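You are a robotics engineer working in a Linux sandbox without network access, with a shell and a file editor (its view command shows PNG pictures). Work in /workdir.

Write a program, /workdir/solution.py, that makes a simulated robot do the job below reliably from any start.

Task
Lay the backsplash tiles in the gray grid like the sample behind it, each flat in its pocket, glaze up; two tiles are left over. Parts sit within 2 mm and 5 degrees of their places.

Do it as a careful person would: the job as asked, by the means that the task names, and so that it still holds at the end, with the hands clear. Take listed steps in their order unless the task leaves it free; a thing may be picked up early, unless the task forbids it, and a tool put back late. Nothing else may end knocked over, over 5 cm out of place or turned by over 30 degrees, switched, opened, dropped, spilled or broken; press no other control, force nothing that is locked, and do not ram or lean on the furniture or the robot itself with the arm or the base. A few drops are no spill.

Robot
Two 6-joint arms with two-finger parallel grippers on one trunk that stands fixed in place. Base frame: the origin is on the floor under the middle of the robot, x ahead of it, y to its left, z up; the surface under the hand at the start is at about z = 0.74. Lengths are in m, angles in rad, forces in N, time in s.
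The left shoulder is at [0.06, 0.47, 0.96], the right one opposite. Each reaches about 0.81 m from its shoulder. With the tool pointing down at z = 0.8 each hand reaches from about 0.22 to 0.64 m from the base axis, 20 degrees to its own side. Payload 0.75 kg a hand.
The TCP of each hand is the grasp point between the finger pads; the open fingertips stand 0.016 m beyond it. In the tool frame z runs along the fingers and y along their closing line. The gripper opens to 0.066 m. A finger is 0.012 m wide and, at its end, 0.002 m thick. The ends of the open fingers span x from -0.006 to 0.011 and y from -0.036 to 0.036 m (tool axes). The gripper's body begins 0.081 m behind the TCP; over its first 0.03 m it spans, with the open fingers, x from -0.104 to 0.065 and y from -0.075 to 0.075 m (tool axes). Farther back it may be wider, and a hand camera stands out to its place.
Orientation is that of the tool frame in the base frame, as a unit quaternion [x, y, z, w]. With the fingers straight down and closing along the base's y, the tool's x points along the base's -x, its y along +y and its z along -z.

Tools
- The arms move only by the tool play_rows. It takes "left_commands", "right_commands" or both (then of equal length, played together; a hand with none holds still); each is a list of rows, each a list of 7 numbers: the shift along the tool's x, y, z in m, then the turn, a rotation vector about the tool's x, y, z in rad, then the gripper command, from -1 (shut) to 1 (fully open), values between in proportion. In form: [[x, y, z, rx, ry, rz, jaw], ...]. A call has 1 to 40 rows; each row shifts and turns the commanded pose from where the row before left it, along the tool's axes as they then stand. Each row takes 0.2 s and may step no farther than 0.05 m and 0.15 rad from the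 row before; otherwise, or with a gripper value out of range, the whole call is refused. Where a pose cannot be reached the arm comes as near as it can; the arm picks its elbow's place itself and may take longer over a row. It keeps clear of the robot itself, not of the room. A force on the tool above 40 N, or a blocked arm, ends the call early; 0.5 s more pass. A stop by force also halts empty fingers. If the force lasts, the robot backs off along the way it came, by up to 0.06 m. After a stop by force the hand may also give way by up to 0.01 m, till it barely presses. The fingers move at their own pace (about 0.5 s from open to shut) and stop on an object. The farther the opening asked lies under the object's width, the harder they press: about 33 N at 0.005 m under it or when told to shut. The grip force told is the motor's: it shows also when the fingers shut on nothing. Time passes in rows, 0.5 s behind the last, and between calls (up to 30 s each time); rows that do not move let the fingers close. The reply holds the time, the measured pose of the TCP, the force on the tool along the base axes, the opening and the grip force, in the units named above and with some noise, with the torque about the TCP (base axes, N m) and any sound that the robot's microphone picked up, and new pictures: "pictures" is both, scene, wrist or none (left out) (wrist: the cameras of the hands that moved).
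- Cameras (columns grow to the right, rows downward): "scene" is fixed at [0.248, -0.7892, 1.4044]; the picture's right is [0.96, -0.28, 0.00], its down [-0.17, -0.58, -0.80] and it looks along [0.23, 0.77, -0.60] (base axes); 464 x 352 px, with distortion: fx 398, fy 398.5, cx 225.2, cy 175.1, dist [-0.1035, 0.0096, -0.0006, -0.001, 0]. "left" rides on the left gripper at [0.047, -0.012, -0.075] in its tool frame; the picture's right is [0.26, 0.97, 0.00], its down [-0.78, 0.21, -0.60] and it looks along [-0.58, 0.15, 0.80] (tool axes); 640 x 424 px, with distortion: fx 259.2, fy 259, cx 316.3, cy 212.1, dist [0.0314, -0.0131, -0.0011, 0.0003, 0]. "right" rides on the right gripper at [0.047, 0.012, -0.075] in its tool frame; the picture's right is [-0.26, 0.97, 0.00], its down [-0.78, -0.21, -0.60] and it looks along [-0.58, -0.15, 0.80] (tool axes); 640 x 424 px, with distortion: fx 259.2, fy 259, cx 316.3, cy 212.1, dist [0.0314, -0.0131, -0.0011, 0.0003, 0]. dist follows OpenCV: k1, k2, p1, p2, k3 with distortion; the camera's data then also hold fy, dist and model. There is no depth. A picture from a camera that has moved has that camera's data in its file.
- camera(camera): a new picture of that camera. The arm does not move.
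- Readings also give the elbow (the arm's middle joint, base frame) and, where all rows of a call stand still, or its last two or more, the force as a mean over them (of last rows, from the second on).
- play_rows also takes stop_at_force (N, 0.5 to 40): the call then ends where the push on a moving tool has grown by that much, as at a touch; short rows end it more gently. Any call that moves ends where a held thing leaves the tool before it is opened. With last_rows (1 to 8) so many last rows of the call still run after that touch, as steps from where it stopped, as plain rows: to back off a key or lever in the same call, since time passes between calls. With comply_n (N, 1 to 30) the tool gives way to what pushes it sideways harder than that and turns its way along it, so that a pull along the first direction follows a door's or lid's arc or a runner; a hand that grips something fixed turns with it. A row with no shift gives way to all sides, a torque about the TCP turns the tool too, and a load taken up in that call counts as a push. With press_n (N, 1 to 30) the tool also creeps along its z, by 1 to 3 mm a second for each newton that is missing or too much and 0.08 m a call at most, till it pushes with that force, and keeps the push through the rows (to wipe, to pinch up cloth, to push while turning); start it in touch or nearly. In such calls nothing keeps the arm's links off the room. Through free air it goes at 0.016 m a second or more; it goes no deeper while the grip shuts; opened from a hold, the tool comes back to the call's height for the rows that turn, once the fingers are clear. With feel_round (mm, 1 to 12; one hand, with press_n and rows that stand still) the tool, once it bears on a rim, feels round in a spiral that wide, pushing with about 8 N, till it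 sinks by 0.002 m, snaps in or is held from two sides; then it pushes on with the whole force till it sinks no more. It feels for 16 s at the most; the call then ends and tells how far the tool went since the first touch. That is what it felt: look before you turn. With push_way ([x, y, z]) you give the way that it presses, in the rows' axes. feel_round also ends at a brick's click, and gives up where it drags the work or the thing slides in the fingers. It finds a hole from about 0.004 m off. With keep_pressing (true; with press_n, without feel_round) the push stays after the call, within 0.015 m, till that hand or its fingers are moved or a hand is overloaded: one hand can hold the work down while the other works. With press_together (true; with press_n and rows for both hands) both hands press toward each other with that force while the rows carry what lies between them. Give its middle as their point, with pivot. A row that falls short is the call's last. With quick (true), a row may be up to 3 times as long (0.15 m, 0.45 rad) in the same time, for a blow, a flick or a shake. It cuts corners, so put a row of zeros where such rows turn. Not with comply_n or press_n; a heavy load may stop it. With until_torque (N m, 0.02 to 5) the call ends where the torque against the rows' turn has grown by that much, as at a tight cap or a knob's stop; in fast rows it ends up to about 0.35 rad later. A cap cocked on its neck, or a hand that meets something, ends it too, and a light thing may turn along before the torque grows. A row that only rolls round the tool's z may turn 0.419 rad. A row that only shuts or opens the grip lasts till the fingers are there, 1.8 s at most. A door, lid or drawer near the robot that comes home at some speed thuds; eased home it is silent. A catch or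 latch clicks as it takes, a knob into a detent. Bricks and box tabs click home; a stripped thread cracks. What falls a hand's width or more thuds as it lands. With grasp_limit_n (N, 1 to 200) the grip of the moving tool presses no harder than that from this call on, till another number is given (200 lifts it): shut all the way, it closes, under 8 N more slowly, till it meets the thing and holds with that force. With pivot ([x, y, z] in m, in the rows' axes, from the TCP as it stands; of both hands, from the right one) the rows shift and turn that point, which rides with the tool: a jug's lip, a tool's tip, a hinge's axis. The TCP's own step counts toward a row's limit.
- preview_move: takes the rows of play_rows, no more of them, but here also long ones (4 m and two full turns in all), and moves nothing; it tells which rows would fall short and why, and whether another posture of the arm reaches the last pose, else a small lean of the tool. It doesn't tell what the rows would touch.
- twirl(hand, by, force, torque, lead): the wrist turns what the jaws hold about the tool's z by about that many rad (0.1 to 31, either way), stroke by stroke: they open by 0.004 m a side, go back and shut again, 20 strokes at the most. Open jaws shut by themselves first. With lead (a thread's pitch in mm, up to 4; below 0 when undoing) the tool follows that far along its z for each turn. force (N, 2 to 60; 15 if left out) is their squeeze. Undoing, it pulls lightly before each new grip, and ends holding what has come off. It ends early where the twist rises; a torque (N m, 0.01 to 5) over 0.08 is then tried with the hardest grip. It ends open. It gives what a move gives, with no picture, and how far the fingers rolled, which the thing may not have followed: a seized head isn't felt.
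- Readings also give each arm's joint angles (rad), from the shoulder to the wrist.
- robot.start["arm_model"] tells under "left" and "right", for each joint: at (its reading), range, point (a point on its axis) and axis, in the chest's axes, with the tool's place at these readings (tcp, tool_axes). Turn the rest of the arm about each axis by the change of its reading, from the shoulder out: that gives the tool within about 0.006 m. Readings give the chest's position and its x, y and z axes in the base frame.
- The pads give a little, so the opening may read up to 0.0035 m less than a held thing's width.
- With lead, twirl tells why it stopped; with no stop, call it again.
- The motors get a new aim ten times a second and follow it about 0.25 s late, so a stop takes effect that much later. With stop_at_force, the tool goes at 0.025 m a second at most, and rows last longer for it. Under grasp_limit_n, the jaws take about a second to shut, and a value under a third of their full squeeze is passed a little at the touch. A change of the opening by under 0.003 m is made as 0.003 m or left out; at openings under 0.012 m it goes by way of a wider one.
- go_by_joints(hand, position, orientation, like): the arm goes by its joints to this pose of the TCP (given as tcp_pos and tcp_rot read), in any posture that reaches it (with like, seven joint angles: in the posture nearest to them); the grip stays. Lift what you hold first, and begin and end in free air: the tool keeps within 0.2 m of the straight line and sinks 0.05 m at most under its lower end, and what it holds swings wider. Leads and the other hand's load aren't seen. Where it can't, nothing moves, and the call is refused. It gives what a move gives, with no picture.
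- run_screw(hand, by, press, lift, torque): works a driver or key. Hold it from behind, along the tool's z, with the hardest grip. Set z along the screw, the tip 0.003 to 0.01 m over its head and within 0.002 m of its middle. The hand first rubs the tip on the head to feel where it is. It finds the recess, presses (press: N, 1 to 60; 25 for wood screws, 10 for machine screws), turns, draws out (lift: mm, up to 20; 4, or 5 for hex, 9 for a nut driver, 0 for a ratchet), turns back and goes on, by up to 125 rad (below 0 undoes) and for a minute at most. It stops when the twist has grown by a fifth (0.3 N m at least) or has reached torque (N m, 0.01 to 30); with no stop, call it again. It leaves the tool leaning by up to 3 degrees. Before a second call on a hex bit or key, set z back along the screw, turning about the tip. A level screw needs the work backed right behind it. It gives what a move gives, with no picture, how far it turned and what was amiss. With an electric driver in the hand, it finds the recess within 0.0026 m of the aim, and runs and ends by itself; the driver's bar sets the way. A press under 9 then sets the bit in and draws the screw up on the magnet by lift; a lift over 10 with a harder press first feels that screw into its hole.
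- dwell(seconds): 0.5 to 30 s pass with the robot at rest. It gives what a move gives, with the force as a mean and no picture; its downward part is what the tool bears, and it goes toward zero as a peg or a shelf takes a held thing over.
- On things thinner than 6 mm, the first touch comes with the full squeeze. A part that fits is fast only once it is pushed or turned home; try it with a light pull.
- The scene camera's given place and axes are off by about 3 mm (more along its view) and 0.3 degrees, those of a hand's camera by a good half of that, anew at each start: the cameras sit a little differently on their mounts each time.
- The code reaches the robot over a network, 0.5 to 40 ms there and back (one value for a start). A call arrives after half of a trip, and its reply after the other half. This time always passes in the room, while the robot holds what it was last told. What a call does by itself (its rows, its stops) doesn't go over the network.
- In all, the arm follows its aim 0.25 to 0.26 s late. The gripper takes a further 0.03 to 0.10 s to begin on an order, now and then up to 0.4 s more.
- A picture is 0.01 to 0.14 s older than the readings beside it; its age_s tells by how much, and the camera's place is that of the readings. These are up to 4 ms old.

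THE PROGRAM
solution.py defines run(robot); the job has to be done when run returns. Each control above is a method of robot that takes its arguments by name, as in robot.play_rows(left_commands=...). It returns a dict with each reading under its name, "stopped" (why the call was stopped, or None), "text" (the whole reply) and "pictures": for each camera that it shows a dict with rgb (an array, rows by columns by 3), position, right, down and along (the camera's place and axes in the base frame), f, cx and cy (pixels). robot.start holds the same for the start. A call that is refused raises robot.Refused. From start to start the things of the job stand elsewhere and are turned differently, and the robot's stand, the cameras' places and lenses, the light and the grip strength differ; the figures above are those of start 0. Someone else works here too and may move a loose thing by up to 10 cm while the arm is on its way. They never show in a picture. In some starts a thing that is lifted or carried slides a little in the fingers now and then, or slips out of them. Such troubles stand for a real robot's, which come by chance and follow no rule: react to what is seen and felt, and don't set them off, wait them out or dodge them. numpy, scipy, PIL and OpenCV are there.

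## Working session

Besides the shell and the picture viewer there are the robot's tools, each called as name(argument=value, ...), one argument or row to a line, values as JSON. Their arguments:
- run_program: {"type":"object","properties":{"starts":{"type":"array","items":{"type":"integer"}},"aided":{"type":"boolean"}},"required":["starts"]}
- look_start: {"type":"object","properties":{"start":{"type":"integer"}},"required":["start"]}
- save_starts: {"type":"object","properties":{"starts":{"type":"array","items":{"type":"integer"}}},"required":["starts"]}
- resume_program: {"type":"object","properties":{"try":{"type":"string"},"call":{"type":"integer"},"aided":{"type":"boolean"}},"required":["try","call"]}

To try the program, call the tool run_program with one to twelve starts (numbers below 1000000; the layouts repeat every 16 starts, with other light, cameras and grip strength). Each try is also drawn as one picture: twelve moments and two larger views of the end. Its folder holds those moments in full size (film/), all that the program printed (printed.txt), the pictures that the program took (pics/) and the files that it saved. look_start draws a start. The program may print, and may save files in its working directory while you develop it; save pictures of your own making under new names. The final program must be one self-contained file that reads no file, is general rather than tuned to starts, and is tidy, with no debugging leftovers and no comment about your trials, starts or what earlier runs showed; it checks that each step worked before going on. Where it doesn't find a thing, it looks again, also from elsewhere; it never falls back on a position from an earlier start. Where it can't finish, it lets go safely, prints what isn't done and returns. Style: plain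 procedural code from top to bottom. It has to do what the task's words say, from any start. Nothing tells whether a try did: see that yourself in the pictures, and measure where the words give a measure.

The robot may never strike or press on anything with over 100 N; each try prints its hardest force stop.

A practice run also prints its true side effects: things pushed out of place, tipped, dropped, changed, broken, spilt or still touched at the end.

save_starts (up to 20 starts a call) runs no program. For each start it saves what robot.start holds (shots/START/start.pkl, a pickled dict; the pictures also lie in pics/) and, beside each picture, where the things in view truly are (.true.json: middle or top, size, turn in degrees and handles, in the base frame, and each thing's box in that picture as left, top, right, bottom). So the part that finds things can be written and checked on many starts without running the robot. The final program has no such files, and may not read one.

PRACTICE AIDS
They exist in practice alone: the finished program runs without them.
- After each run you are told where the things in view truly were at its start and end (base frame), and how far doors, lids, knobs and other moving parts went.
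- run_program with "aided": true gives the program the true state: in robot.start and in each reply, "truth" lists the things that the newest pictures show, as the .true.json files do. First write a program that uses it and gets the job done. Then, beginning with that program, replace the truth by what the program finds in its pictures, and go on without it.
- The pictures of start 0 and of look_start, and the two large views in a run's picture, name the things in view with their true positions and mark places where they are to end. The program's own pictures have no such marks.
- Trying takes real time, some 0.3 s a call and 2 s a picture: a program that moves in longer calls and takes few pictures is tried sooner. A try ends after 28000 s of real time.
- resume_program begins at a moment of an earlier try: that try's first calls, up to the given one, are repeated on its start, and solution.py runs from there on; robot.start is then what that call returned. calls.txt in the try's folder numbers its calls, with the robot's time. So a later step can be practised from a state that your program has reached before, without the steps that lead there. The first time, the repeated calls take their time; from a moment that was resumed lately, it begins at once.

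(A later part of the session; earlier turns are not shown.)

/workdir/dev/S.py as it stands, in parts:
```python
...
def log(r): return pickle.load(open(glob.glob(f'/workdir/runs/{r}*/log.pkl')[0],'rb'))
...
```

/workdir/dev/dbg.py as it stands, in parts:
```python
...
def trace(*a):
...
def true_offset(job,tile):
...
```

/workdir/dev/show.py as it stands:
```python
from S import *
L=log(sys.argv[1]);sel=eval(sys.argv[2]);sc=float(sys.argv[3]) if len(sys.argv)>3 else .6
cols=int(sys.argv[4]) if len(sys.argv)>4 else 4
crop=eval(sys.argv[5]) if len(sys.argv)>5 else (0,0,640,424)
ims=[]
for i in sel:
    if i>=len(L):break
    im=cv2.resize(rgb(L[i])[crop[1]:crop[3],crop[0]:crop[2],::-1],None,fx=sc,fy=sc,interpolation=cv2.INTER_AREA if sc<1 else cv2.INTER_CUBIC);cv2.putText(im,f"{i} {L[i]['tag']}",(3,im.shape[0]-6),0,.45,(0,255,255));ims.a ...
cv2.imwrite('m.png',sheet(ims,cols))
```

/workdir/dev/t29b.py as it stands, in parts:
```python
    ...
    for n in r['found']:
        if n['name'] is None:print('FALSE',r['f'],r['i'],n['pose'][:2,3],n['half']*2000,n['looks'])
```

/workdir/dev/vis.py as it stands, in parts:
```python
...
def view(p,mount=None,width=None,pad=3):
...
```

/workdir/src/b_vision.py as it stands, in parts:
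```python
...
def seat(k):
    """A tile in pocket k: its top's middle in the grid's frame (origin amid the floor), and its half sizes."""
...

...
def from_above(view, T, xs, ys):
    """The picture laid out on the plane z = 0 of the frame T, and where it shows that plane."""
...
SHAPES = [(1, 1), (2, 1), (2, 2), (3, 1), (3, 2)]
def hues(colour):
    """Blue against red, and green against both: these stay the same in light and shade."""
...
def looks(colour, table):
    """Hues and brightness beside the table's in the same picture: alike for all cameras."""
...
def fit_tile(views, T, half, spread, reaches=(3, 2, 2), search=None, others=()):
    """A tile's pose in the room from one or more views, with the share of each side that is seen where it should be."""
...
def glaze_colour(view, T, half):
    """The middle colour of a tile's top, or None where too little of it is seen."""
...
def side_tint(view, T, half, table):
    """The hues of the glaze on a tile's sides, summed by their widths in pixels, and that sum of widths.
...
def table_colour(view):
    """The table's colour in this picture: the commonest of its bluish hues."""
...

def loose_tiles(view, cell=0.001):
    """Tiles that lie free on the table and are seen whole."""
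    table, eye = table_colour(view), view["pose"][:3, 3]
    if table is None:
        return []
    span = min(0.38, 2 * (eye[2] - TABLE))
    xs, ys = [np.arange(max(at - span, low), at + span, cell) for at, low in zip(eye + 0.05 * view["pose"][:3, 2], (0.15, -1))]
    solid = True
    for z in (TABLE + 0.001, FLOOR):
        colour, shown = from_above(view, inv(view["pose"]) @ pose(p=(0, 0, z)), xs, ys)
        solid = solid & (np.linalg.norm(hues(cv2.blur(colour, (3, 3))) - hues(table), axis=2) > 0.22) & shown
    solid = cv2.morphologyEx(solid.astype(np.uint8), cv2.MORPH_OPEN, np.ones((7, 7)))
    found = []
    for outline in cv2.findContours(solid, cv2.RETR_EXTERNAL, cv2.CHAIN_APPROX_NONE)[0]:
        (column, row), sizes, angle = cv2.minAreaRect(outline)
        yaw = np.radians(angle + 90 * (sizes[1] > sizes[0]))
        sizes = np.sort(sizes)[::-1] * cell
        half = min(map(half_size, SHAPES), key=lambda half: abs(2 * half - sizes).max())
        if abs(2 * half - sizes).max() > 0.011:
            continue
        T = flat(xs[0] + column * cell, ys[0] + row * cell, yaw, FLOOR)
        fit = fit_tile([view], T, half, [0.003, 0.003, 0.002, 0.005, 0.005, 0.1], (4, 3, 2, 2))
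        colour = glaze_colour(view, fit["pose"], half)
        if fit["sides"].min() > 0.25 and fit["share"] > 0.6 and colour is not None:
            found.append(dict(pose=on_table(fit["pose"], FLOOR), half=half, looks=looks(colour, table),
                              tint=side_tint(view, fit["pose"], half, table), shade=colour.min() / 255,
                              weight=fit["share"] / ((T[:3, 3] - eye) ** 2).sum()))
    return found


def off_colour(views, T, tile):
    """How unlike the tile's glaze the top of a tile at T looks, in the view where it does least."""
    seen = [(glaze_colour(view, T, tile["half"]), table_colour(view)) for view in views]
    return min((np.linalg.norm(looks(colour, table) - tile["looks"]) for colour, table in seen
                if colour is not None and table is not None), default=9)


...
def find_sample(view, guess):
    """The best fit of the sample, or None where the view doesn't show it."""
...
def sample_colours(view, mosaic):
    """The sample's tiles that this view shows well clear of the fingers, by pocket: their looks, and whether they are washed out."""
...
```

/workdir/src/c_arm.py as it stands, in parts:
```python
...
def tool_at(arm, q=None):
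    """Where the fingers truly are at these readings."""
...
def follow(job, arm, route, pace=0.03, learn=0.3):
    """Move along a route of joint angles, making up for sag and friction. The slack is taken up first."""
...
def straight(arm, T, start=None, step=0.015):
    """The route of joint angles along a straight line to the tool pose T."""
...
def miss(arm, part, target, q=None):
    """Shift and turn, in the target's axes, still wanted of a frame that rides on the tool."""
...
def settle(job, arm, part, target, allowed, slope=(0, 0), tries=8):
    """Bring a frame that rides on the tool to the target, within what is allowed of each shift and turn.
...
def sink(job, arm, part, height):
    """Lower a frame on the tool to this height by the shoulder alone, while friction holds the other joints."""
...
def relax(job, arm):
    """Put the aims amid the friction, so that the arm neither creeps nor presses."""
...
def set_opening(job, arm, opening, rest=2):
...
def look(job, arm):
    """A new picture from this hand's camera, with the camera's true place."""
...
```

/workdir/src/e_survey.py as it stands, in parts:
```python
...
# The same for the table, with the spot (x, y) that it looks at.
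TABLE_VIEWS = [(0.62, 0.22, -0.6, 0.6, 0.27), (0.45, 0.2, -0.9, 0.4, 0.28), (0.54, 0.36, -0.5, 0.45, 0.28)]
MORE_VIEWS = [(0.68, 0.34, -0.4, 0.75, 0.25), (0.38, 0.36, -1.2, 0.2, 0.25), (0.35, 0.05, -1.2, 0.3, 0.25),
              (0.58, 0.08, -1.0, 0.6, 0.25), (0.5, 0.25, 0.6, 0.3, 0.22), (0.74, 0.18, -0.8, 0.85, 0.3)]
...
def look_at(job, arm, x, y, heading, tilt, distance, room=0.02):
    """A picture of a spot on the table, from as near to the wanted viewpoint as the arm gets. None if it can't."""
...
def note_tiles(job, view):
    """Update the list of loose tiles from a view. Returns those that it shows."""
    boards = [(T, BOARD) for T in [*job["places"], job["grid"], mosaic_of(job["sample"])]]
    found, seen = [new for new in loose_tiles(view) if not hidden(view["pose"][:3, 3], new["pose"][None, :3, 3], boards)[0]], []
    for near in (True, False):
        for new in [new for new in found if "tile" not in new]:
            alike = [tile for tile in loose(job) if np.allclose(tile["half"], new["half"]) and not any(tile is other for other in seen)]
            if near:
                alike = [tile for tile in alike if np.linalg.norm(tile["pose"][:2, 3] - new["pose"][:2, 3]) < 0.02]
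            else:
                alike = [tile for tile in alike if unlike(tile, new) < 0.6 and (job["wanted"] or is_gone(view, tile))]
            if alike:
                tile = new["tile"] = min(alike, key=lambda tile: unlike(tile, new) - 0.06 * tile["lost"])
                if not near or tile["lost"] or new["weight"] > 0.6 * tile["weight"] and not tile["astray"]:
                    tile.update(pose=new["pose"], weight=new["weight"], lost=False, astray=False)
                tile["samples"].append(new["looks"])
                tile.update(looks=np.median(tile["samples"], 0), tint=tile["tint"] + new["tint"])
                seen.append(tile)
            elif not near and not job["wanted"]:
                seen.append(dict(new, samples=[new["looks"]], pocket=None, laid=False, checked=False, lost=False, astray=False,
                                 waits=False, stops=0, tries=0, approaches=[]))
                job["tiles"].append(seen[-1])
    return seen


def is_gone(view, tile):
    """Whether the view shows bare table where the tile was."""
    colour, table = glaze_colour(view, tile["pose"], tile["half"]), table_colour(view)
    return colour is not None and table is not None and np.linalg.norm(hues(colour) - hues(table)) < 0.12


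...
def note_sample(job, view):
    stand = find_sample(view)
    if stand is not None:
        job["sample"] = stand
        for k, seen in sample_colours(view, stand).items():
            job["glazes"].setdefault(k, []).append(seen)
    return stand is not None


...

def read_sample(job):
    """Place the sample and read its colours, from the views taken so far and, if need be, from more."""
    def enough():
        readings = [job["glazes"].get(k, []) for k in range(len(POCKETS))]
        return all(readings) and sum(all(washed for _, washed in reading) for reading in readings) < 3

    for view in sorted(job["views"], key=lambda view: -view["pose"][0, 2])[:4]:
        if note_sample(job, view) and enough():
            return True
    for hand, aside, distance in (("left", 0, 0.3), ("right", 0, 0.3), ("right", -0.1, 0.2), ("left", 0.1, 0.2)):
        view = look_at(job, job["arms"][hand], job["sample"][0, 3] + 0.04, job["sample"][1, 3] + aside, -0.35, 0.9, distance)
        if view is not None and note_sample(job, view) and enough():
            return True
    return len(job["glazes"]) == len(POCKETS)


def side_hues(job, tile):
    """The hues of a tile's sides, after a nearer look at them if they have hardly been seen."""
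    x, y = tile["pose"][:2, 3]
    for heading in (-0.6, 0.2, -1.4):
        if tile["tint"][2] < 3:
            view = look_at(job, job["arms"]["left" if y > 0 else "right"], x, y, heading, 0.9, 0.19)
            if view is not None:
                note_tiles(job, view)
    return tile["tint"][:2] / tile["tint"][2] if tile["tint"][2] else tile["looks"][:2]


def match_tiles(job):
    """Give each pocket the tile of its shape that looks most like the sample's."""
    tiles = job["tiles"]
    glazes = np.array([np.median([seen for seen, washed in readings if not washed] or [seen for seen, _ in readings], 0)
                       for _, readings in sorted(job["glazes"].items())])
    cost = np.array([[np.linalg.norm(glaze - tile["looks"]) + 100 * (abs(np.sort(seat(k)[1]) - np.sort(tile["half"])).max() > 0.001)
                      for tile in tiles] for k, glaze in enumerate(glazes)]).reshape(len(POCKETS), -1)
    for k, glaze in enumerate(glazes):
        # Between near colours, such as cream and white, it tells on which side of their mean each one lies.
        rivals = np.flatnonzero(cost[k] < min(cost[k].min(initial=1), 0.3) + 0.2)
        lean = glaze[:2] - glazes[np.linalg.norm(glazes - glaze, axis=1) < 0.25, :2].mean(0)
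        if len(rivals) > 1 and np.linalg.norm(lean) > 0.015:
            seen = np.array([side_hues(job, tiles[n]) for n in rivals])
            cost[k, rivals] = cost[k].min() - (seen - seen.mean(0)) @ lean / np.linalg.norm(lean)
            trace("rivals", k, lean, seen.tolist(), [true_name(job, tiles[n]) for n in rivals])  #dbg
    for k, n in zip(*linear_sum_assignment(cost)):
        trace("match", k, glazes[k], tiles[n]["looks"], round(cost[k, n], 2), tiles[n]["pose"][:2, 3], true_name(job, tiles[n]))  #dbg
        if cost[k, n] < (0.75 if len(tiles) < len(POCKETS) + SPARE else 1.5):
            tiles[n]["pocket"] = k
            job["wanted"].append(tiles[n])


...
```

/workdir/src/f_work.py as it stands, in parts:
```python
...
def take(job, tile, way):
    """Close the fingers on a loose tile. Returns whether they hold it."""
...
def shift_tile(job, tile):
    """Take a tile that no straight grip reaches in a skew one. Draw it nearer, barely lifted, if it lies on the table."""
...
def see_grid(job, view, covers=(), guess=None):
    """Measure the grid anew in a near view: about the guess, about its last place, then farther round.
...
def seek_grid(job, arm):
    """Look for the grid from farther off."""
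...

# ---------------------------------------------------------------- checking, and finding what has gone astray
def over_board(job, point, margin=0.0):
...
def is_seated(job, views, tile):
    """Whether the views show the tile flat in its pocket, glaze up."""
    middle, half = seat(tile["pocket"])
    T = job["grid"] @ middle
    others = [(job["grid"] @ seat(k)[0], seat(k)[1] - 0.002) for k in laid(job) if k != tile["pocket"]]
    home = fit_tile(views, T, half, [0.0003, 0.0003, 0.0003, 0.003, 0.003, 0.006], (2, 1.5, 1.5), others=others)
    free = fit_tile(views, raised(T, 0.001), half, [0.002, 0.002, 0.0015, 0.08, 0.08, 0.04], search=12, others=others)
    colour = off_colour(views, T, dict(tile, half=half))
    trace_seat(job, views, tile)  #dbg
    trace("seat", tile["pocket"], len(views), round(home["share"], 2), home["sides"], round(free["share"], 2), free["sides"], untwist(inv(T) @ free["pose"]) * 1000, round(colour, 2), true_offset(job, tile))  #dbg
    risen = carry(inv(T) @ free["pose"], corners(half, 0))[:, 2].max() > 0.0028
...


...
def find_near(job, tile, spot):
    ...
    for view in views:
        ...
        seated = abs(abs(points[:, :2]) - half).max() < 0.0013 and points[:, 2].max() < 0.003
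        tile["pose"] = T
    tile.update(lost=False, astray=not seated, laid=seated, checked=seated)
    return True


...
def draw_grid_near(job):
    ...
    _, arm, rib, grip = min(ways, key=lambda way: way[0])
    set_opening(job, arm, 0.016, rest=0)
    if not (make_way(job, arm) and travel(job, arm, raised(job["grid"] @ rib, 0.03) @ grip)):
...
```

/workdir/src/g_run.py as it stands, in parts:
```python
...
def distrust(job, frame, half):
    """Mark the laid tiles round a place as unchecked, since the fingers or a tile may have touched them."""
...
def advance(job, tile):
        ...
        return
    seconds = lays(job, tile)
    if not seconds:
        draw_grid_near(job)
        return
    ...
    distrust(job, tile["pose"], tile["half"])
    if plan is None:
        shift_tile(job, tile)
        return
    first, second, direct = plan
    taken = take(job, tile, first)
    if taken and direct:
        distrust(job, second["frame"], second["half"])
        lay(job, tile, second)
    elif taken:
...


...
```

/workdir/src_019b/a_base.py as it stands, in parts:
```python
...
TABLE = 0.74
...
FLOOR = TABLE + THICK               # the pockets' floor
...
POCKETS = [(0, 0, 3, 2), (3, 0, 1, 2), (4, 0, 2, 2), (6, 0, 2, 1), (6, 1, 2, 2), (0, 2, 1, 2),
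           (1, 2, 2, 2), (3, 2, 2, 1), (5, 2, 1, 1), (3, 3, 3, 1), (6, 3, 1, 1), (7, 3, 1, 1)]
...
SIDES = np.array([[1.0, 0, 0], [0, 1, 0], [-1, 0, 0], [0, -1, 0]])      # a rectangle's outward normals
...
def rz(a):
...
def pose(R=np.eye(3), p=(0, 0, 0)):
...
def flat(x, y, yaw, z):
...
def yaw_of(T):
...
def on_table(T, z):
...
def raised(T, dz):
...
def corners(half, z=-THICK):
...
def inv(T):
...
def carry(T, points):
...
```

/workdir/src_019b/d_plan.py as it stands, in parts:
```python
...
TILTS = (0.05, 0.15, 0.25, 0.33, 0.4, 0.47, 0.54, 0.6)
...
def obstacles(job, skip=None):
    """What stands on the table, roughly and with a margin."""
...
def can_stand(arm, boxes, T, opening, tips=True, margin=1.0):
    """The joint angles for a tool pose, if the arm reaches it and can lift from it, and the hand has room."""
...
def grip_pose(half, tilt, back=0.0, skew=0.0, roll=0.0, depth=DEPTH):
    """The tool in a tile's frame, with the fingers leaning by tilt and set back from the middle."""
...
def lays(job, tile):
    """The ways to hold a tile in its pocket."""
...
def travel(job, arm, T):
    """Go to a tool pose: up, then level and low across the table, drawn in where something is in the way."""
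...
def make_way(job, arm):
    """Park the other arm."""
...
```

View /workdir/dev/m.png

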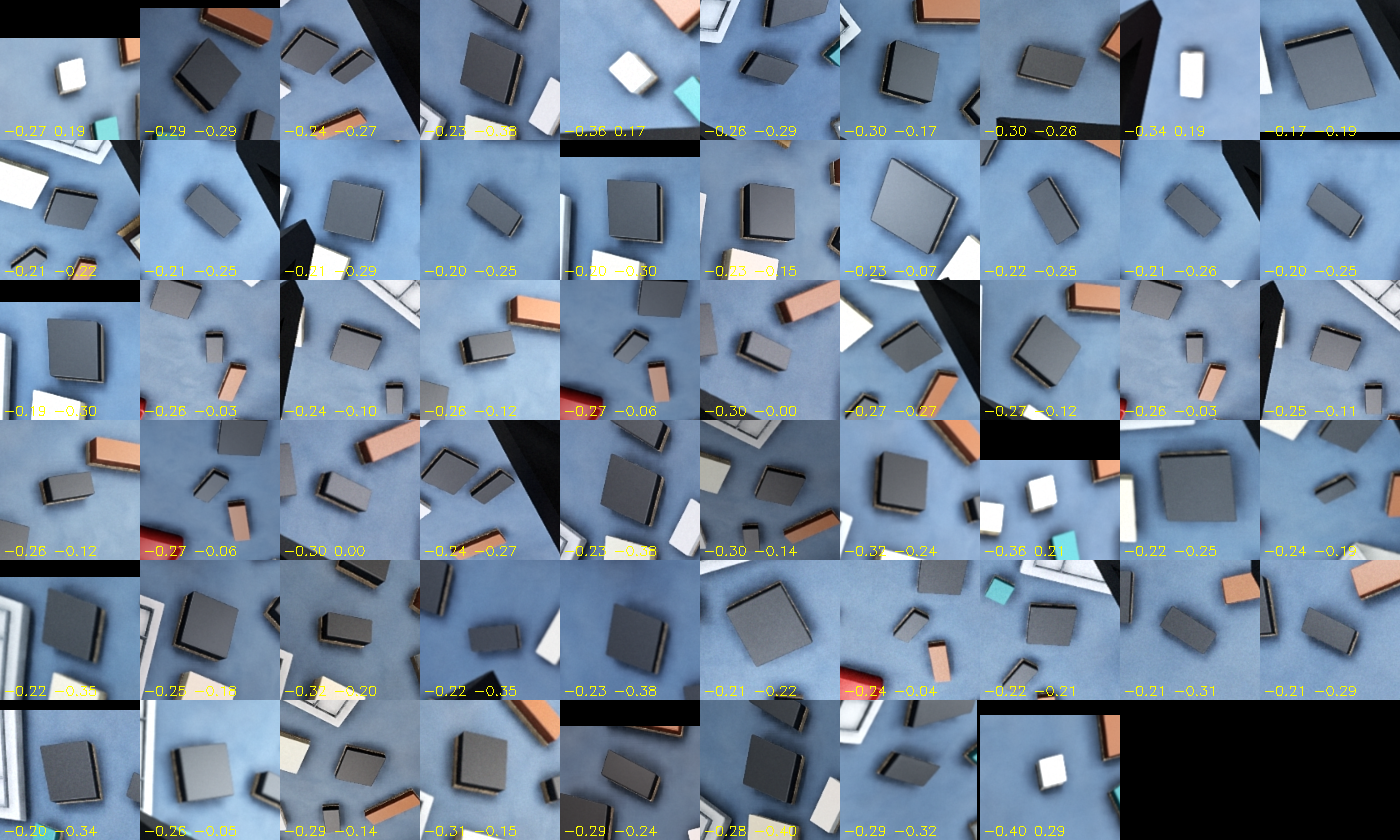

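```bash
cd /workdir; python - <<'E'
p='src/b_vision.py';s=open(p).read()
old=s[s.index('def loose_tiles('):s.index('def off_colour')]
new='''def patches(view, table, cell=0.001):
    """Patches on the table that have about a tile's size: their poses and half sizes.

    Those of a hue far from the table's come first. Black glaze mirrors the room and differs from it least."""
    eye, unlike, whole = view["pose"][:3, 3], 9, True
    span = min(0.38, 2 * (eye[2] - TABLE))
    xs, ys = [np.arange(max(at - span, low), at + span, cell) for at, low in zip(eye + 0.05 * view["pose"][:3, 2], (0.15, -1))]
    for z in (TABLE + 0.001, FLOOR):
        colour, shown = from_above(view, inv(view["pose"]) @ pose(p=(0, 0, z)), xs, ys)
        unlike, whole = np.minimum(unlike, np.linalg.norm(hues(cv2.blur(colour, (3, 3))) - hues(table), axis=2)), whole & shown
    found = []
    for least in (0.24, 0.17, 0.12, 0.08):
        solid = cv2.morphologyEx(np.uint8((unlike > least) & whole), cv2.MORPH_OPEN, np.ones((7, 7)))
        for outline in cv2.findContours(solid, cv2.RETR_LIST, cv2.CHAIN_APPROX_NONE)[0]:
            (column, row), sizes, angle = cv2.minAreaRect(outline)
            yaw = np.radians(angle + 90 * (sizes[1] > sizes[0]))
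            sizes = np.sort(sizes)[::-1] * cell
            half = min(map(half_size, SHAPES), key=lambda half: abs(2 * half - sizes).max())
            if abs(2 * half - sizes).max() < 0.011:
                found.append((flat(xs[0] + column * cell, ys[0] + row * cell, yaw, FLOOR), half))
    return found


def overlap(a, b):
    """Whether the middle of one of two tiles lies on the other."""
    return any((abs(inv(one["pose"]) @ other["pose"])[:2, 3] < one["half"] + 0.006).all() for one, other in ((a, b), (b, a)))


def loose_tiles(view):
    """Tiles that lie free on the table and show all four sides."""
    table, found = table_colour(view), []
    for T, half in [] if table is None else patches(view, table):
        if any(overlap(dict(pose=T, half=half), tile) for tile in found):
            continue
        fit = fit_tile([view], T, half, [0.003, 0.003, 0.002, 0.005, 0.005, 0.1], (4, 3, 2, 2))
        colour = glaze_colour(view, fit["pose"], half)
        if fit["sides"].min() > 0.35 and fit["share"] > 0.7 and colour is not None and np.linalg.norm(looks(colour, table)) > 0.15:
            found.append(dict(pose=on_table(fit["pose"], FLOOR), half=half, looks=looks(colour, table), fit=fit,
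                              tint=side_tint(view, fit["pose"], half, table), shade=colour.min() / 255,
                              weight=fit["share"] / ((T[:3, 3] - view["pose"][:3, 3]) ** 2).sum()))
    return found


'''
s=s.replace(old,new);open(p,'w').write(s)
E
cd dev; sed -i 's/d<.012/d<.018/' t29.py; sed -i "s/n\['half'\]\*2000,n\['looks'\])/n['half']*2000,n['looks'],n['fit']['share'],n['fit']['sides'])/" t29b.py; export OMP_NUM_THREADS=1; (python t29.py 0 & python t29.py 1; wait); python t29b.py
```

```text
time 1.0116828154613622
large cream tile   118 1.0 per run [2, 2, 3, 3, 3] [-0.53 -0.04  0.2 ] [-0.43  0.03  0.28] [-0.33  0.07  0.34]
long brown tile    28 1.0 per run [1, 1, 1, 1, 1] [-1.09 -0.17 -0.05] [-0.85 -0.11  0.05] [-0.56 -0.06  0.16]
short black tile   99 0.96 per run [2, 2, 3, 3, 3] [-0.33 -0.06 -0.37] [-0.28 -0.03 -0.22] [-0.21 -0.01  0.01]
short brown tile   76 1.0 per run [1, 1, 2, 2, 2] [-1.29 -0.19 -0.12] [-1.08 -0.14 -0.04] [-0.75 -0.08  0.06]
short teal tile    147 1.0 per run [2, 3, 3, 3, 3] [ 0.07  0.34 -0.03] [0.29 0.59 0.04] [0.44 0.73 0.1 ]
short white tile   75 0.99 per run [1, 2, 2, 2, 2] [-0.47 -0.05  0.2 ] [-0.35 -0.01  0.29] [-0.27  0.02  0.37]
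small cream tile   81 1.0 per run [2, 2, 2, 2, 2] [-0.52 -0.04  0.19] [-0.43  0.03  0.3 ] [-0.29  0.08  0.35]
small teal tile    143 1.0 per run [2, 3, 3, 4, 4] [-0.03  0.26 -0.02] [0.19 0.49 0.06] [0.37 0.64 0.15]
small white tile   65 0.91 per run [2, 2, 2, 2, 2] [-0.5  -0.05  0.2 ] [-0.38 -0.01  0.31] [-0.28  0.02  0.39]
small yellow tile  153 1.0 per run [2, 3, 3, 4, 4] [-1.38  0.3   0.1 ] [-1.15  0.59  0.16] [-0.74  0.78  0.22]
square black tile  127 1.0 per run [1, 1, 2, 3, 3] [-0.33 -0.06 -0.39] [-0.28 -0.03 -0.23] [-0.2  -0.   -0.01]
square brown tile  45 1.0 per run [1, 1, 2, 2, 2] [-1.14 -0.19 -0.06] [-1.   -0.13  0.  ] [-0.77 -0.06  0.08]
square teal tile   145 1.0 per run [3, 4, 4, 5, 5] [ 0.03  0.3  -0.03] [0.33 0.62 0.03] [0.44 0.74 0.12]
square white tile  134 1.0 per run [2, 2, 2, 3, 3] [-0.5  -0.05  0.19] [-0.38 -0.01  0.31] [-0.28  0.02  0.39]
```

```bash
cd /workdir/dev; cat > t31.py <<'E'
from S import *
np.set_printoptions(precision=3,suppress=True,linewidth=200)
for d in sorted(sum([glob.glob(f'/workdir/runs/{r}*') for r in sys.argv[1:]],[])):
    L=pickle.load(open(d+'/log.pkl','rb'));last={};touched=set()
    for i,e in enumerate(L):
        if e.get('held'):
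            touched|={t.get('name') for t in e['tiles'] if t['pocket']==e['held']['pocket']}
        for n,t in e['truth'].items():
            if n in last and n not in touched:
                m=np.array(t['centre'])-last[n]['centre']
                if np.linalg.norm(m[:2])>.008 and t['centre'][2]<.75+.1*(not n.endswith('tile')):print(d[14:],i,e['fn'][1:],n,m,t['yaw']-last[n]['yaw'])
            last[n]=t
E
python t31.py 015 016 020 021 | cut -c1-150
```

```text
015_start0 21 ook_at laying grid [-0.014  0.013  0.   ] 0.0
015_start0 68 ight_tile square white tile [ 0.008 -0.085 -0.043] -2.0
015_start0 129 ook_at long brown tile [-0.059  0.001  0.   ] -48.0
015_start3 33 ight_tile short teal tile [0.029 0.094 0.   ] -7.0
015_start5 96 ight_tile short brown tile [-0.004 -0.007  0.   ] -1.0
015_start5 108 ight_tile short brown tile [-0.006 -0.009  0.   ] 0.0
015_start5 127 ight_tile square teal tile [ 0.011 -0.001 -0.031] -2.0
015_start5 138 ight_tile square teal tile [-0.003  0.009  0.   ] -2.0
015_start5 160 ight_tile square white tile [-0.006 -0.008  0.   ] -1.0
015_start5 170 ight_tile square black tile [ 0.    -0.021  0.   ] -8.0
015_start5 173 ight_tile square black tile [-0.009 -0.026  0.   ] -23.0
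015_start6 22 ight_tile square teal tile [-0.064 -0.01   0.   ] 0.0
015_start6 89 ee_seat laying grid [ 0.01  -0.002  0.   ] -4.0
015_start7 21 ook_at short teal tile [-0.022  0.095  0.   ] -3.0
015_start7 25 ook_at laying grid [-0.016  0.01   0.   ] 0.0
015_start7 188 ee_seat laying grid [-0.005  0.012  0.   ] 2.0
015_start7 191 ee_seat laying grid [-0.009 -0.001  0.   ] 3.0
016_start10 21 ook_at laying grid [-0.029 -0.029  0.   ] 0.0
016_start10 110 ook_at long brown tile [-0.067 -0.018  0.   ] -21.0
016_start11 90 ook_at long brown tile [-0.066 -0.025  0.   ] 0.0
016_start14 21 ook_at laying grid [-0.027 -0.025  0.   ] 1.0
016_start14 123 ook_at long brown tile [-0.064 -0.017  0.   ] -33.0
016_start2 19 ight_tile laying grid [-0.069  0.03   0.   ] -2.0
016_start7 20 ook_at laying grid [-0.016  0.009  0.   ] 0.0
016_start7 47 ook_at long brown tile [-0.016  0.013  0.   ] 7.0
016_start7 49 ight_tile short black tile [-0.056 -0.051  0.   ] -6.0
016_start8 148 ight_tile laying grid [-0.008 -0.016  0.   ] 7.0
016_start8 160 ook_at long brown tile [-0.065 -0.017  0.   ] -10.0
020_start16 20 ['look_at', 'seek_grid'] laying grid [-0.022  0.021  0.   ] 1.0
020_start16 138 ['near_views', 'find_near'] long brown tile [-0.068 -0.011  0.   ] -44.0
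020_start17 129 ['near_views', 'find_near'] long brown tile [-0.063 -0.03   0.   ] 34.0
020_start18 51 ['take', 'advance'] short black tile [-0.092 -0.028  0.   ] 0.0
020_start20 24 ['look_at', 'seek_grid'] laying grid [-0.033 -0.016  0.   ] 1.0
020_start20 33 ['take', 'advance'] short teal tile [ 0.037 -0.066  0.   ] 8.0
020_start20 121 ['near_views', 'find_near'] short white tile [0.026 0.06  0.   ] 13.0
020_start20 145 ['near_views', 'find_near'] short teal tile [-0.053  0.045  0.   ] -1.0
020_start21 19 ['take', 'advance'] small yellow tile [-0.017 -0.051  0.   ] 6.0
020_start22 37 ['sight_tile', 'take'] small teal tile [-0.01  -0.073  0.   ] -10.0
020_start23 61 ['look_at', 'seek_grid'] laying grid [-0.009  0.004  0.   ] 1.0
021_start24 64 ['sight_tile', 'take'] short brown tile [ 0.034 -0.08   0.   ] 1.0
021_start24 156 ['near_views', 'find_near'] long brown tile [-0.066 -0.018  0.   ] -12.0
021_start26 21 ['look_at', 'seek_grid'] laying grid [-0.033  0.01   0.   ] -1.0
021_start26 153 ['near_views', 'find_near'] long brown tile [-0.064 -0.017  0.   ] -22.0
021_start27 113 ['near_views', 'find_near'] long brown tile [-0.066 -0.023  0.   ] 0.0
021_start28 126 ['near_views', 'find_near'] short black tile [-0.023  0.     0.   ] 6.0
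021_start28 126 ['near_views', 'find_near'] long brown tile [-0.066 -0.016  0.   ] 1.0
021_start29 101 ['sight_tile', 'take'] small cream tile [-0.057  0.018  0.   ] 0.0
021_start30 23 ['look_at', 'seek_grid'] laying grid [-0.032 -0.027  0.   ] 0.0
021_start30 131 ['near_views', 'find_near'] long brown tile [-0.066 -0.017  0.   ] -32.0
021_start31 20 ['look_at', 'seek_grid'] laying grid [-0.012  0.008  0.   ] 0.0
```

```bash
cd /workdir; grep -n "seat 3 \|stray\|=====.*short black\|released\|lost" runs/021_start26/trace.txt | tail -42 | cut -c1-210
```

```text
90:[136 p29] released 0 0.0304 ('TRUE', array([-0.3, -0.7, -0. ]), (0.0), 0)
132:[200 p39] released 0 0.0304 ('TRUE', array([-0.2,  0. , -0. ]), (1.0), 0)
172:[269 p48] released 0 0.0304 ('TRUE', array([-0.7, -0.2, -0. ]), (1.0), 0)
204:[316 p55] released 0 0.0304 ('TRUE', array([-0.5, -0.7, -0. ]), (0.0), 0)
236:[358 p62] released 1 0.0547 ('TRUE', array([ 0.5, -0.5, -0. ]), (0.0), 0)
288:[435 p74] released 1 0.0547 ('TRUE', array([ 0. ,  0.5, -0. ]), (0.0), 0)
321:[480 p81] released 0 0.0578 ('TRUE', array([ 0.5, -1. , -0. ]), (0.0), 0)
363:[548 p91] released 1 0.0262 ('TRUE', array([-0.5, -1.4, -0. ]), (0.0), 0)
378:[563 p94] ===== short black tile False ('right', array([0.03, 0.01]), 0, (0.1), (0.1), False)
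388:[585 p97] ===== short black tile False ('left', array([0.03, 0.01]), 0, (2.2), (4.3), True)
406:[623 p101] released 1 0.0262 ('TRUE', array([-2.2,  1.6,  2. ]), (-1.0), 4)
418:[638 p104] seat 3 3 0.6 [0.81 0.5  0.9  0.33] 0.81 [0.9  1.   0.67 0.67] [ -0.79   0.38   2.91  19.1   75.93 -19.  ] 0.06 ('TRUE', array([-2.2,  1.6,  2. ]), (-1.0), 4)
432:[651 p107] seat 3 3 0.55 [0.62 0.6  0.48 0.5 ] 0.9 [0.57 1.   0.95 1.  ] [ -1.25   0.41   2.97  16.24  66.1  -16.65] 0.03 ('TRUE', array([-2.2,  1.6,  2. ]), (-1.0), 4)
433:[651 p107] stray? 0.9 [0.57 1.   0.95 1.  ] 0.04 [ 82.75  42.41  14.98  16.54  66.61 -16.85]
434:[651 p107] stray? 0.9 [0.57 1.   0.95 1.  ] 0.04 [ 82.75  42.41  14.99  16.38  66.67 -16.9 ]
435:[651 p107] stray? 0.9 [0.57 1.   0.95 1.  ] 0.04 [ 82.75  42.41  14.98  16.41  66.45 -16.6 ]
436:[651 p107] stray? 0.69 [0.67 0.   1.   0.97] 0.05 [ -42.68  -28.66   12.53   12.54   -3.99 1565.55]
437:[651 p107] stray? 0.69 [0.67 0.   1.   0.97] 0.05 [ -42.65  -28.65   12.56   12.25   -4.34 1565.38]
438:[651 p107] stray? 0.68 [0.67 0.   1.   0.93] 0.05 [ -42.6   -28.65   12.55    9.75   -6.27 1567.59]
439:[651 p107] stray? 0.68 [0.67 0.   1.   0.93] 0.05 [ -42.57  -28.63   12.58    9.48   -6.58 1567.74]
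440:[651 p107] stray? 0.69 [0.67 0.   1.   0.97] 0.05 [ -42.69  -28.67   12.52   12.59   -3.97 1565.7 ]
441:[651 p107] stray? 0.42 [0.43 0.43 1.   0.  ] 0.05 [  68.76   50.95   18.42  179.45 -157.27 1557.97]
442:[651 p107] stray? 0.41 [0.38 0.03 1.   0.4 ] 0.03 [  97.01   51.79   13.45   14.87  -12.77 1574.24]
443:[651 p107] stray? 0.39 [1.   0.33 0.43 0.  ] 0.04 [  69.37   42.1    -2.94  108.36  -87.97 1563.51]
444:[651 p107] stray? 0.61 [0.33 0.03 0.38 0.37] 0.56 [ -40.     31.44    9.34  -83.85  -77.66 1587.76]
445:[651 p107] stray [ 82.75  42.41  14.98  16.54  66.61 -16.85] ('TRUE', array([81.8, 43.6, 14. ]), -17, 4)
446:[651 p107] ===== short black tile True None
453:[665 p109] ===== short black tile True None
460:[676 p111] ===== short black tile True None
467:[693 p113] ===== short black tile True None
474:[703 p115] ===== short black tile True None
481:[714 p117] ===== short black tile True None
488:[731 p119] ===== short black tile True None
495:[744 p121] ===== short black tile True None
502:[755 p123] ===== short black tile True None
509:[766 p125] ===== short black tile True None
550:[816 p135] released 0 0.0581 ('TRUE', array([ 0.5,  1.7, -0. ]), (0.0), 0)
591:[877 p145] released 1 0.0547 ('TRUE', array([-0.5,  0.2, -0. ]), (0.0), 0)
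654:[962 p161] released 1 0.0266 ('TRUE', array([-0.8, -1.2, -0. ]), (0.0), 0)
```

```bash
cd /workdir; sed -n '388,406p;446,466p' runs/021_start26/trace.txt | cut -c1-230; cd dev; python show.py 021_start26 "[100,101,105,106,107,108,109,111]" .52 4
```

```text
[585 p97] ===== short black tile False ('left', array([0.03, 0.01]), 0, (2.2), (4.3), True)
[585 p97] travel 0 0 38
[589 p97] travel 0 0 15
[592 p98] first True 0.74 [0.43 0.8  0.57 1.  ] [ 1.91  1.17  2.46 -0.33 -0.21 -2.57]
[594 p99] second 0.74 [0.86 0.7  0.79 0.65] [ 2.03  0.67  0.85 -0.1   3.    0.1 ]
[598 p99] settled 3 [ 0.12 -0.73  0.48 -3.37  8.47 -3.04]
[599 p99] down 0.014 [ 0.87 -0.93 -0.03 -3.97  6.04 -2.77]
[601 p99] shut 0.0236 33.3 [ 1.23 -1.65  0.18 -6.01  2.63 -5.57]
[601 p99] travel 0 0 21
[605 p100] held 0.96 [1.   0.7  0.86 0.7 ] [ 0.28 -0.56 -0.98  0.38  7.22 -1.51]
[605 p100] grid 26 151 0.89 0.87 [-1.09  0.3   1.27  1.75  0.6   0.68]
[607 p100] settled 1 [ 0.53  0.51 -0.63  3.55 -2.58 -1.88]
[608 p100] settled 0 [ 0.29  0.29 -0.83  4.76 -0.41 -0.12]
[609 p101] held 0.86 [1.  0.7 1.  0.3] [ 0.28 -0.62 -1.15  0.06  8.12 -3.01]
[609 p101] grid 12 139 0.91 0.9 [ 0.04 -0.19 -0.07  0.29  0.8   1.25]
[618 p101] settled 9 [-0.19 -0.14 -0.86  2.11 -0.07 -0.13]
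[618 p101] over 0 0.0018 [-0.78  0.67 -8.36  2.11 -0.07 -0.13] [ 0.16 -0.22] [ 0.91  1.16  0.69 -0.64  0.98 -1.95] ('TRUE', array([-0.5, -1.9,  9. ]), (-1.0), 2)
[621 p101] landed [ 0.16 -0.4  -2.87 -4.29 -2.61 -0.37] 0.4 ('TRUE', array([-1.5,  0.1,  4. ]), (-1.0), 2)
[623 p101] released 1 0.0262 ('TRUE', array([-2.2,  1.6,  2. ]), (-1.0), 4)
[651 p107] ===== short black tile True None
[651 p107] shift left 5.242084362501078 0.0025
[651 p107] travel 0 0 30
[655 p108] first False 1.0 [1. 1. 1. 1.] [-0.77 -0.22  0.99 17.54  8.32 -1.32]
[657 p109] second 0.81 [0.57 1.   1.   0.65] [ 0.28 -1.37 -0.59 -6.1  34.41 -6.41]
[662 p109] settled 3 [ 0.02  0.35  0.07  5.15  9.34 -4.35]
[665 p109] down 0.0025 [-0.72  0.84 -3.52  3.79 12.13 -1.13]
[665 p109] ===== short black tile True None
[665 p109] shift left 5.242084362501078 0.0025
[665 p109] travel 0 0 2
[668 p110] first False 0.97 [0.86 1.   1.   1.  ] [  1.59  -1.56  -1.5   16.9  -18.16   0.79]
[670 p111] second 0.81 [0.93 0.85 1.   0.55] [  1.65  -2.18  -1.26  -3.83 -39.62  20.  ]
[673 p111] settled 1 [-0.11 -0.19 -1.17  4.1  -1.36  3.04]
[676 p111] down 0.0025 [-0.82  0.32 -5.36  0.81  0.81 -0.21]
[676 p111] ===== short black tile True None
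[676 p111] shift left 5.242084362501078 0.0025
[676 p111] travel 0 0 2
[679 p112] first False 0.88 [1.  1.  1.  0.6] [ 3.59  0.18  2.75 40.33  9.28 -5.29]
[681 p113] second 0.78 [0.57 0.9  1.   0.65] [  1.84  -2.46  -1.84  22.6  -14.78  12.21]
[690 p113] settled 7 [-0.28  0.2  -2.    1.13  0.95 -2.82]
[693 p113] down 0.0025 [-2.24  1.91 -8.   -1.05 15.91  1.27]
```

View /workdir/dev/m.png

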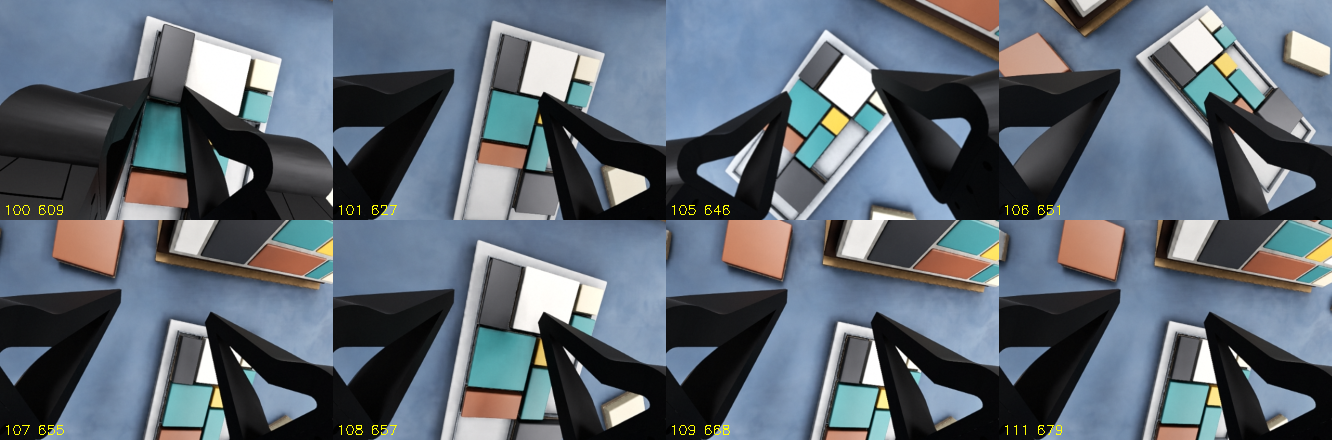

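```bash
cd /workdir; python - <<'E'
def sub(p,old,new):
    s=open(p).read();assert old in s,old;open(p,'w').write(s.replace(old,new))
sub('src/b_vision.py',' looks=looks(colour, table), fit=fit,',' looks=looks(colour, table),')
p='src/e_survey.py'
sub(p,'''    stand = find_sample(view)
    if stand is not None:
        job["sample"] = stand
        for k, seen in sample_colours(view, stand).items():
            job["glazes"].setdefault(k, []).append(seen)
    return stand is not None
''','''    fit = find_sample(view, job["sample"])
    trace("sample", fit and (fit["count"], round(fit["share"], 2), fit["stand"][:2, 3], round(yaw_of(fit["stand"]), 2)))  #dbg
    if fit:
        job["sample"] = fit["stand"]
        for k, seen in sample_colours(view, fit["pose"]).items():
            job["glazes"].setdefault(k, []).append(seen)
''')
s=open(p).read()
old=s[s.index('def read_sample'):s.index('def side_hues')]
new='''def read_sample(job):
    """Place the sample and read its colours, till each of its tiles is seen and most are seen twice and not washed out."""
    for hand, aside, distance in (("left", 0, 0.3), ("right", 0, 0.3), ("right", -0.1, 0.2), ("left", 0.1, 0.2), ("left", -0.1, 0.35)):
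        view = look_at(job, job["arms"][hand], job["sample"][0, 3] + 0.04, job["sample"][1, 3] + aside, -0.35, 0.9, distance)
        if view is not None:
            note_sample(job, view)
        readings = [job["glazes"].get(k, []) for k in range(len(POCKETS))]
        if all(readings) and np.median([len(reading) for reading in readings]) > 1 \\
                and sum(all(washed for _, washed in reading) for reading in readings) < 3:
            break
    return all(readings)


'''
sub(p,old,new)
sub(p,'''    cost = np.array([[np.linalg.norm(glaze - tile["looks"]) + 100 * (abs(np.sort(seat(k)[1]) - np.sort(tile["half"])).max() > 0.001)
                      for tile in tiles] for k, glaze in enumerate(glazes)]).reshape(len(POCKETS), -1)
''','''    cost = np.array([[np.linalg.norm(glaze - tile["looks"]) if np.allclose(np.sort(seat(k)[1]), np.sort(tile["half"])) else 9
                      for tile in tiles] for k, glaze in enumerate(glazes)]).reshape(len(POCKETS), -1)
''')
sub(p,'''                job["tiles"].append(seen[-1])
    return seen
''','''                job["tiles"].append(seen[-1])
    if not job["wanted"]:
        job["tiles"] = [tile for tile in job["tiles"] if any(tile is other for other in seen) or not is_gone(view, tile)]
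    return seen
''')
sub(p,'''    return colour is not None and table is not None and np.linalg.norm(hues(colour) - hues(table)) < 0.12
''','''    near = np.linalg.norm(view["pose"][:2, 3] - tile["pose"][:2, 3]) < 0.25
    return near and colour is not None and table is not None and np.linalg.norm(hues(colour) - hues(table)) < 0.09
''')
sub(p,'waits=False, stops=0, tries=0,','waits=False, stops=0, nudges=0, tries=0,')
sub(p,'''TABLE_VIEWS = [(0.62, 0.22, -0.6, 0.6, 0.27), (0.45, 0.2, -0.9, 0.4, 0.28), (0.54, 0.36, -0.5, 0.45, 0.28)]
MORE_VIEWS = [(0.68, 0.34, -0.4, 0.75, 0.25), (0.38''','''TABLE_VIEWS = [(0.62, 0.22, -0.6, 0.6, 0.27), (0.45, 0.2, -0.9, 0.4, 0.28), (0.54, 0.36, -0.5, 0.45, 0.28),
               (0.68, 0.34, -0.4, 0.75, 0.25)]
MORE_VIEWS = [(0.38''')

p='src/f_work.py'
sub(p,'''# ---------------------------------------------------------------- checking, and finding''','''def reach_over(job, arm, in_grid, grip, opening):
    """Bring the empty hand over a frame on the grid, by sight. Returns that frame in the room, or None."""
    set_opening(job, arm, opening, rest=0)
    if not (make_way(job, arm) and travel(job, arm, raised(job["grid"] @ in_grid, 0.03) @ grip)):
        return None
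    grid = see_grid(job, look(job, arm))
    if grid is None or np.linalg.norm(miss(arm, inv(grip), grid @ in_grid)[:2]) > 0.012:
        seek_grid(job, arm)
        return None
    return grid @ in_grid if follow(job, arm, straight(arm, raised(grid @ in_grid, 0.008) @ grip)) else None


def out_of_pocket(job, tile):
    """A tile's upper corners in its pocket's frame, and how far they stand beside and above their places."""
    middle, half = seat(tile["pocket"])
    points = carry(inv(job["grid"] @ middle) @ tile["pose"], corners(tile["half"], 0))
    return points, abs(abs(points[:, :2]) - half).max(), points[:, 2].max()


def nudge(job, tile):
    """Push a tile that has caught on a rib into its pocket: the shut fingers skim the mosaic and meet its raised edge."""
    (middle, half), (points, aside, _), sides = seat(tile["pocket"]), out_of_pocket(job, tile), []
    for out in SIDES:
        ends, reach = points[np.argsort(points @ out)[2:]], abs(out[:2]) @ half
        caught = np.maximum(ends @ out - reach + 0.5 * ends[:, 2], 0.0005)
        spot = (0.2 + 0.6 * caught / caught.sum()) @ ends * [1, 1, 0]
        sides.append((caught.sum() + caught.max(), pose(rz(np.arctan2(out[1], out[0])), spot + out * (reach - spot @ out))))
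    edge, boxes = middle @ max(sides, key=lambda side: side[0])[1], obstacles(job, tile)
    ways = [(2 * abs(skew) + abs(tilt - 0.2), arm, pose(rz(turn + skew)) @ grip_pose(np.zeros(2), tilt, depth=-0.0005))
            for arm in job["arms"].values() for turn in (-np.pi / 2, np.pi / 2) for skew in np.arange(-0.8, 0.9, 0.2) for tilt in TILTS]
    ways = [way for way in ways if can_stand(way[1], boxes, job["grid"] @ edge @ way[2], 0, False, 1.5) is not None]
    trace("nudge", ways and min(way[0] for way in ways), round(np.degrees(yaw_of(edge))), edge[:2, 3] * 1000 - middle[:2, 3] * 1000, true_offset(job, tile))  #dbg
    if not ways:
        return
    _, arm, grip = min(ways, key=lambda way: way[0])
    edge = reach_over(job, arm, edge, grip, 0)
    if edge is None:
        return
    allowed = np.array([0.0005, 0.002, 0.0005, 0.05, 0.05, 0.05])
    for away, height in ((aside + 0.006, 0.005), (aside + 0.005, 0.0005), (0.002 + aside / 2, 0), (0.0012, 0)):
        target = edge @ pose(p=(away, 0, height))
        if not (follow(job, arm, straight(arm, target @ grip), 0.008) and settle(job, arm, inv(grip), target, allowed * (1 + 300 * away), tries=3)):
            trace("nudge off")  #dbg
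        trace("nudged", miss(arm, inv(grip), target) * 1000, true_offset(job, tile))  #dbg
    follow(job, arm, straight(arm, edge @ pose(p=(0.004, 0, 0.012)) @ grip), learn=0)


# ---------------------------------------------------------------- checking, and finding''')
sub(p,'''        middle, half = seat(tile["pocket"])
        points = carry(inv(job["grid"] @ middle) @ T, corners(tile["half"], 0))
        seated = abs(abs(points[:, :2]) - half).max() < 0.0013 and points[:, 2].max() < 0.003
        tile["pose"] = T
''','''        tile["pose"] = T
        _, aside, height = out_of_pocket(job, tile)
        seated = aside < 0.0013 and height < 0.0026
''')
s=open(p).read()
old=s[s.index('    set_opening(job, arm, 0.016, rest=0)'):]
new='''    rib = reach_over(job, arm, rib, grip, 0.016)
    if rib is None:
        return
    settle(job, arm, inv(grip), raised(rib, 0.005), np.array([0.002, 0.001, 0.002, 0.03, 0.03, 0.03]))
    sink(job, arm, inv(grip), rib[2, 3] - 0.0005)
    relax(job, arm)
    set_opening(job, arm, 0, rest=4)
    trace("pinched", arm["width"], miss(arm, inv(grip), rib) * 1000, shift)  #dbg
    follow(job, arm, straight(arm, pose(p=shift) @ tool_at(arm), step=0.006), 0.006, learn=0)
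    trace("pulled", arm["width"], miss(arm, inv(grip), pose(p=shift) @ rib) * 1000)  #dbg
    relax(job, arm)
    set_opening(job, arm, 0.012, rest=4)
    job["grid"] = pose(p=shift) @ job["grid"]
    seek_grid(job, arm)
'''
sub(p,old,new)
p='src/g_run.py'
sub(p,'''    seconds = lays(job, tile)
    if not seconds:
''','''    _, aside, height = out_of_pocket(job, tile)
    if tile["astray"] and aside < 0.006 and height < 0.0065 and tile["nudges"] < 3:
        distrust(job, tile["pose"], tile["half"])
        nudge(job, tile)
        tile.update(lost=True, nudges=tile["nudges"] + 1)
        return
    tile["nudges"] = 0
    seconds = lays(job, tile)
    if not seconds:
''')
sub(p,'''    if plan is None:
        shift_tile(job, tile)
        return
    first, second, direct = plan
    taken = take(job, tile, first)
''','''    if plan is None:
        shift_tile(job, tile)
        tile["lost"] = tile["lost"] or tile["astray"]
        return
    first, second, direct = plan
    taken = take(job, tile, first)
    tile["lost"] = tile["lost"] or tile["astray"] and not taken
''')
E
sed -i 's/^P_DROP,P_MIS=.*/P_DROP,P_MIS=0.0,0.85/' dev/drop.py; sh dev/mk.sh dev/drop.py; grep -n "def miss" -A3 src/c_arm.py
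```

```text
140:def miss(arm, part, target, q=None):
141-    """Shift and turn, in the target's axes, still wanted of a frame that rides on the tool."""
142-    return -untwist(inv(target) @ tool_at(arm, q) @ part)
143-
```

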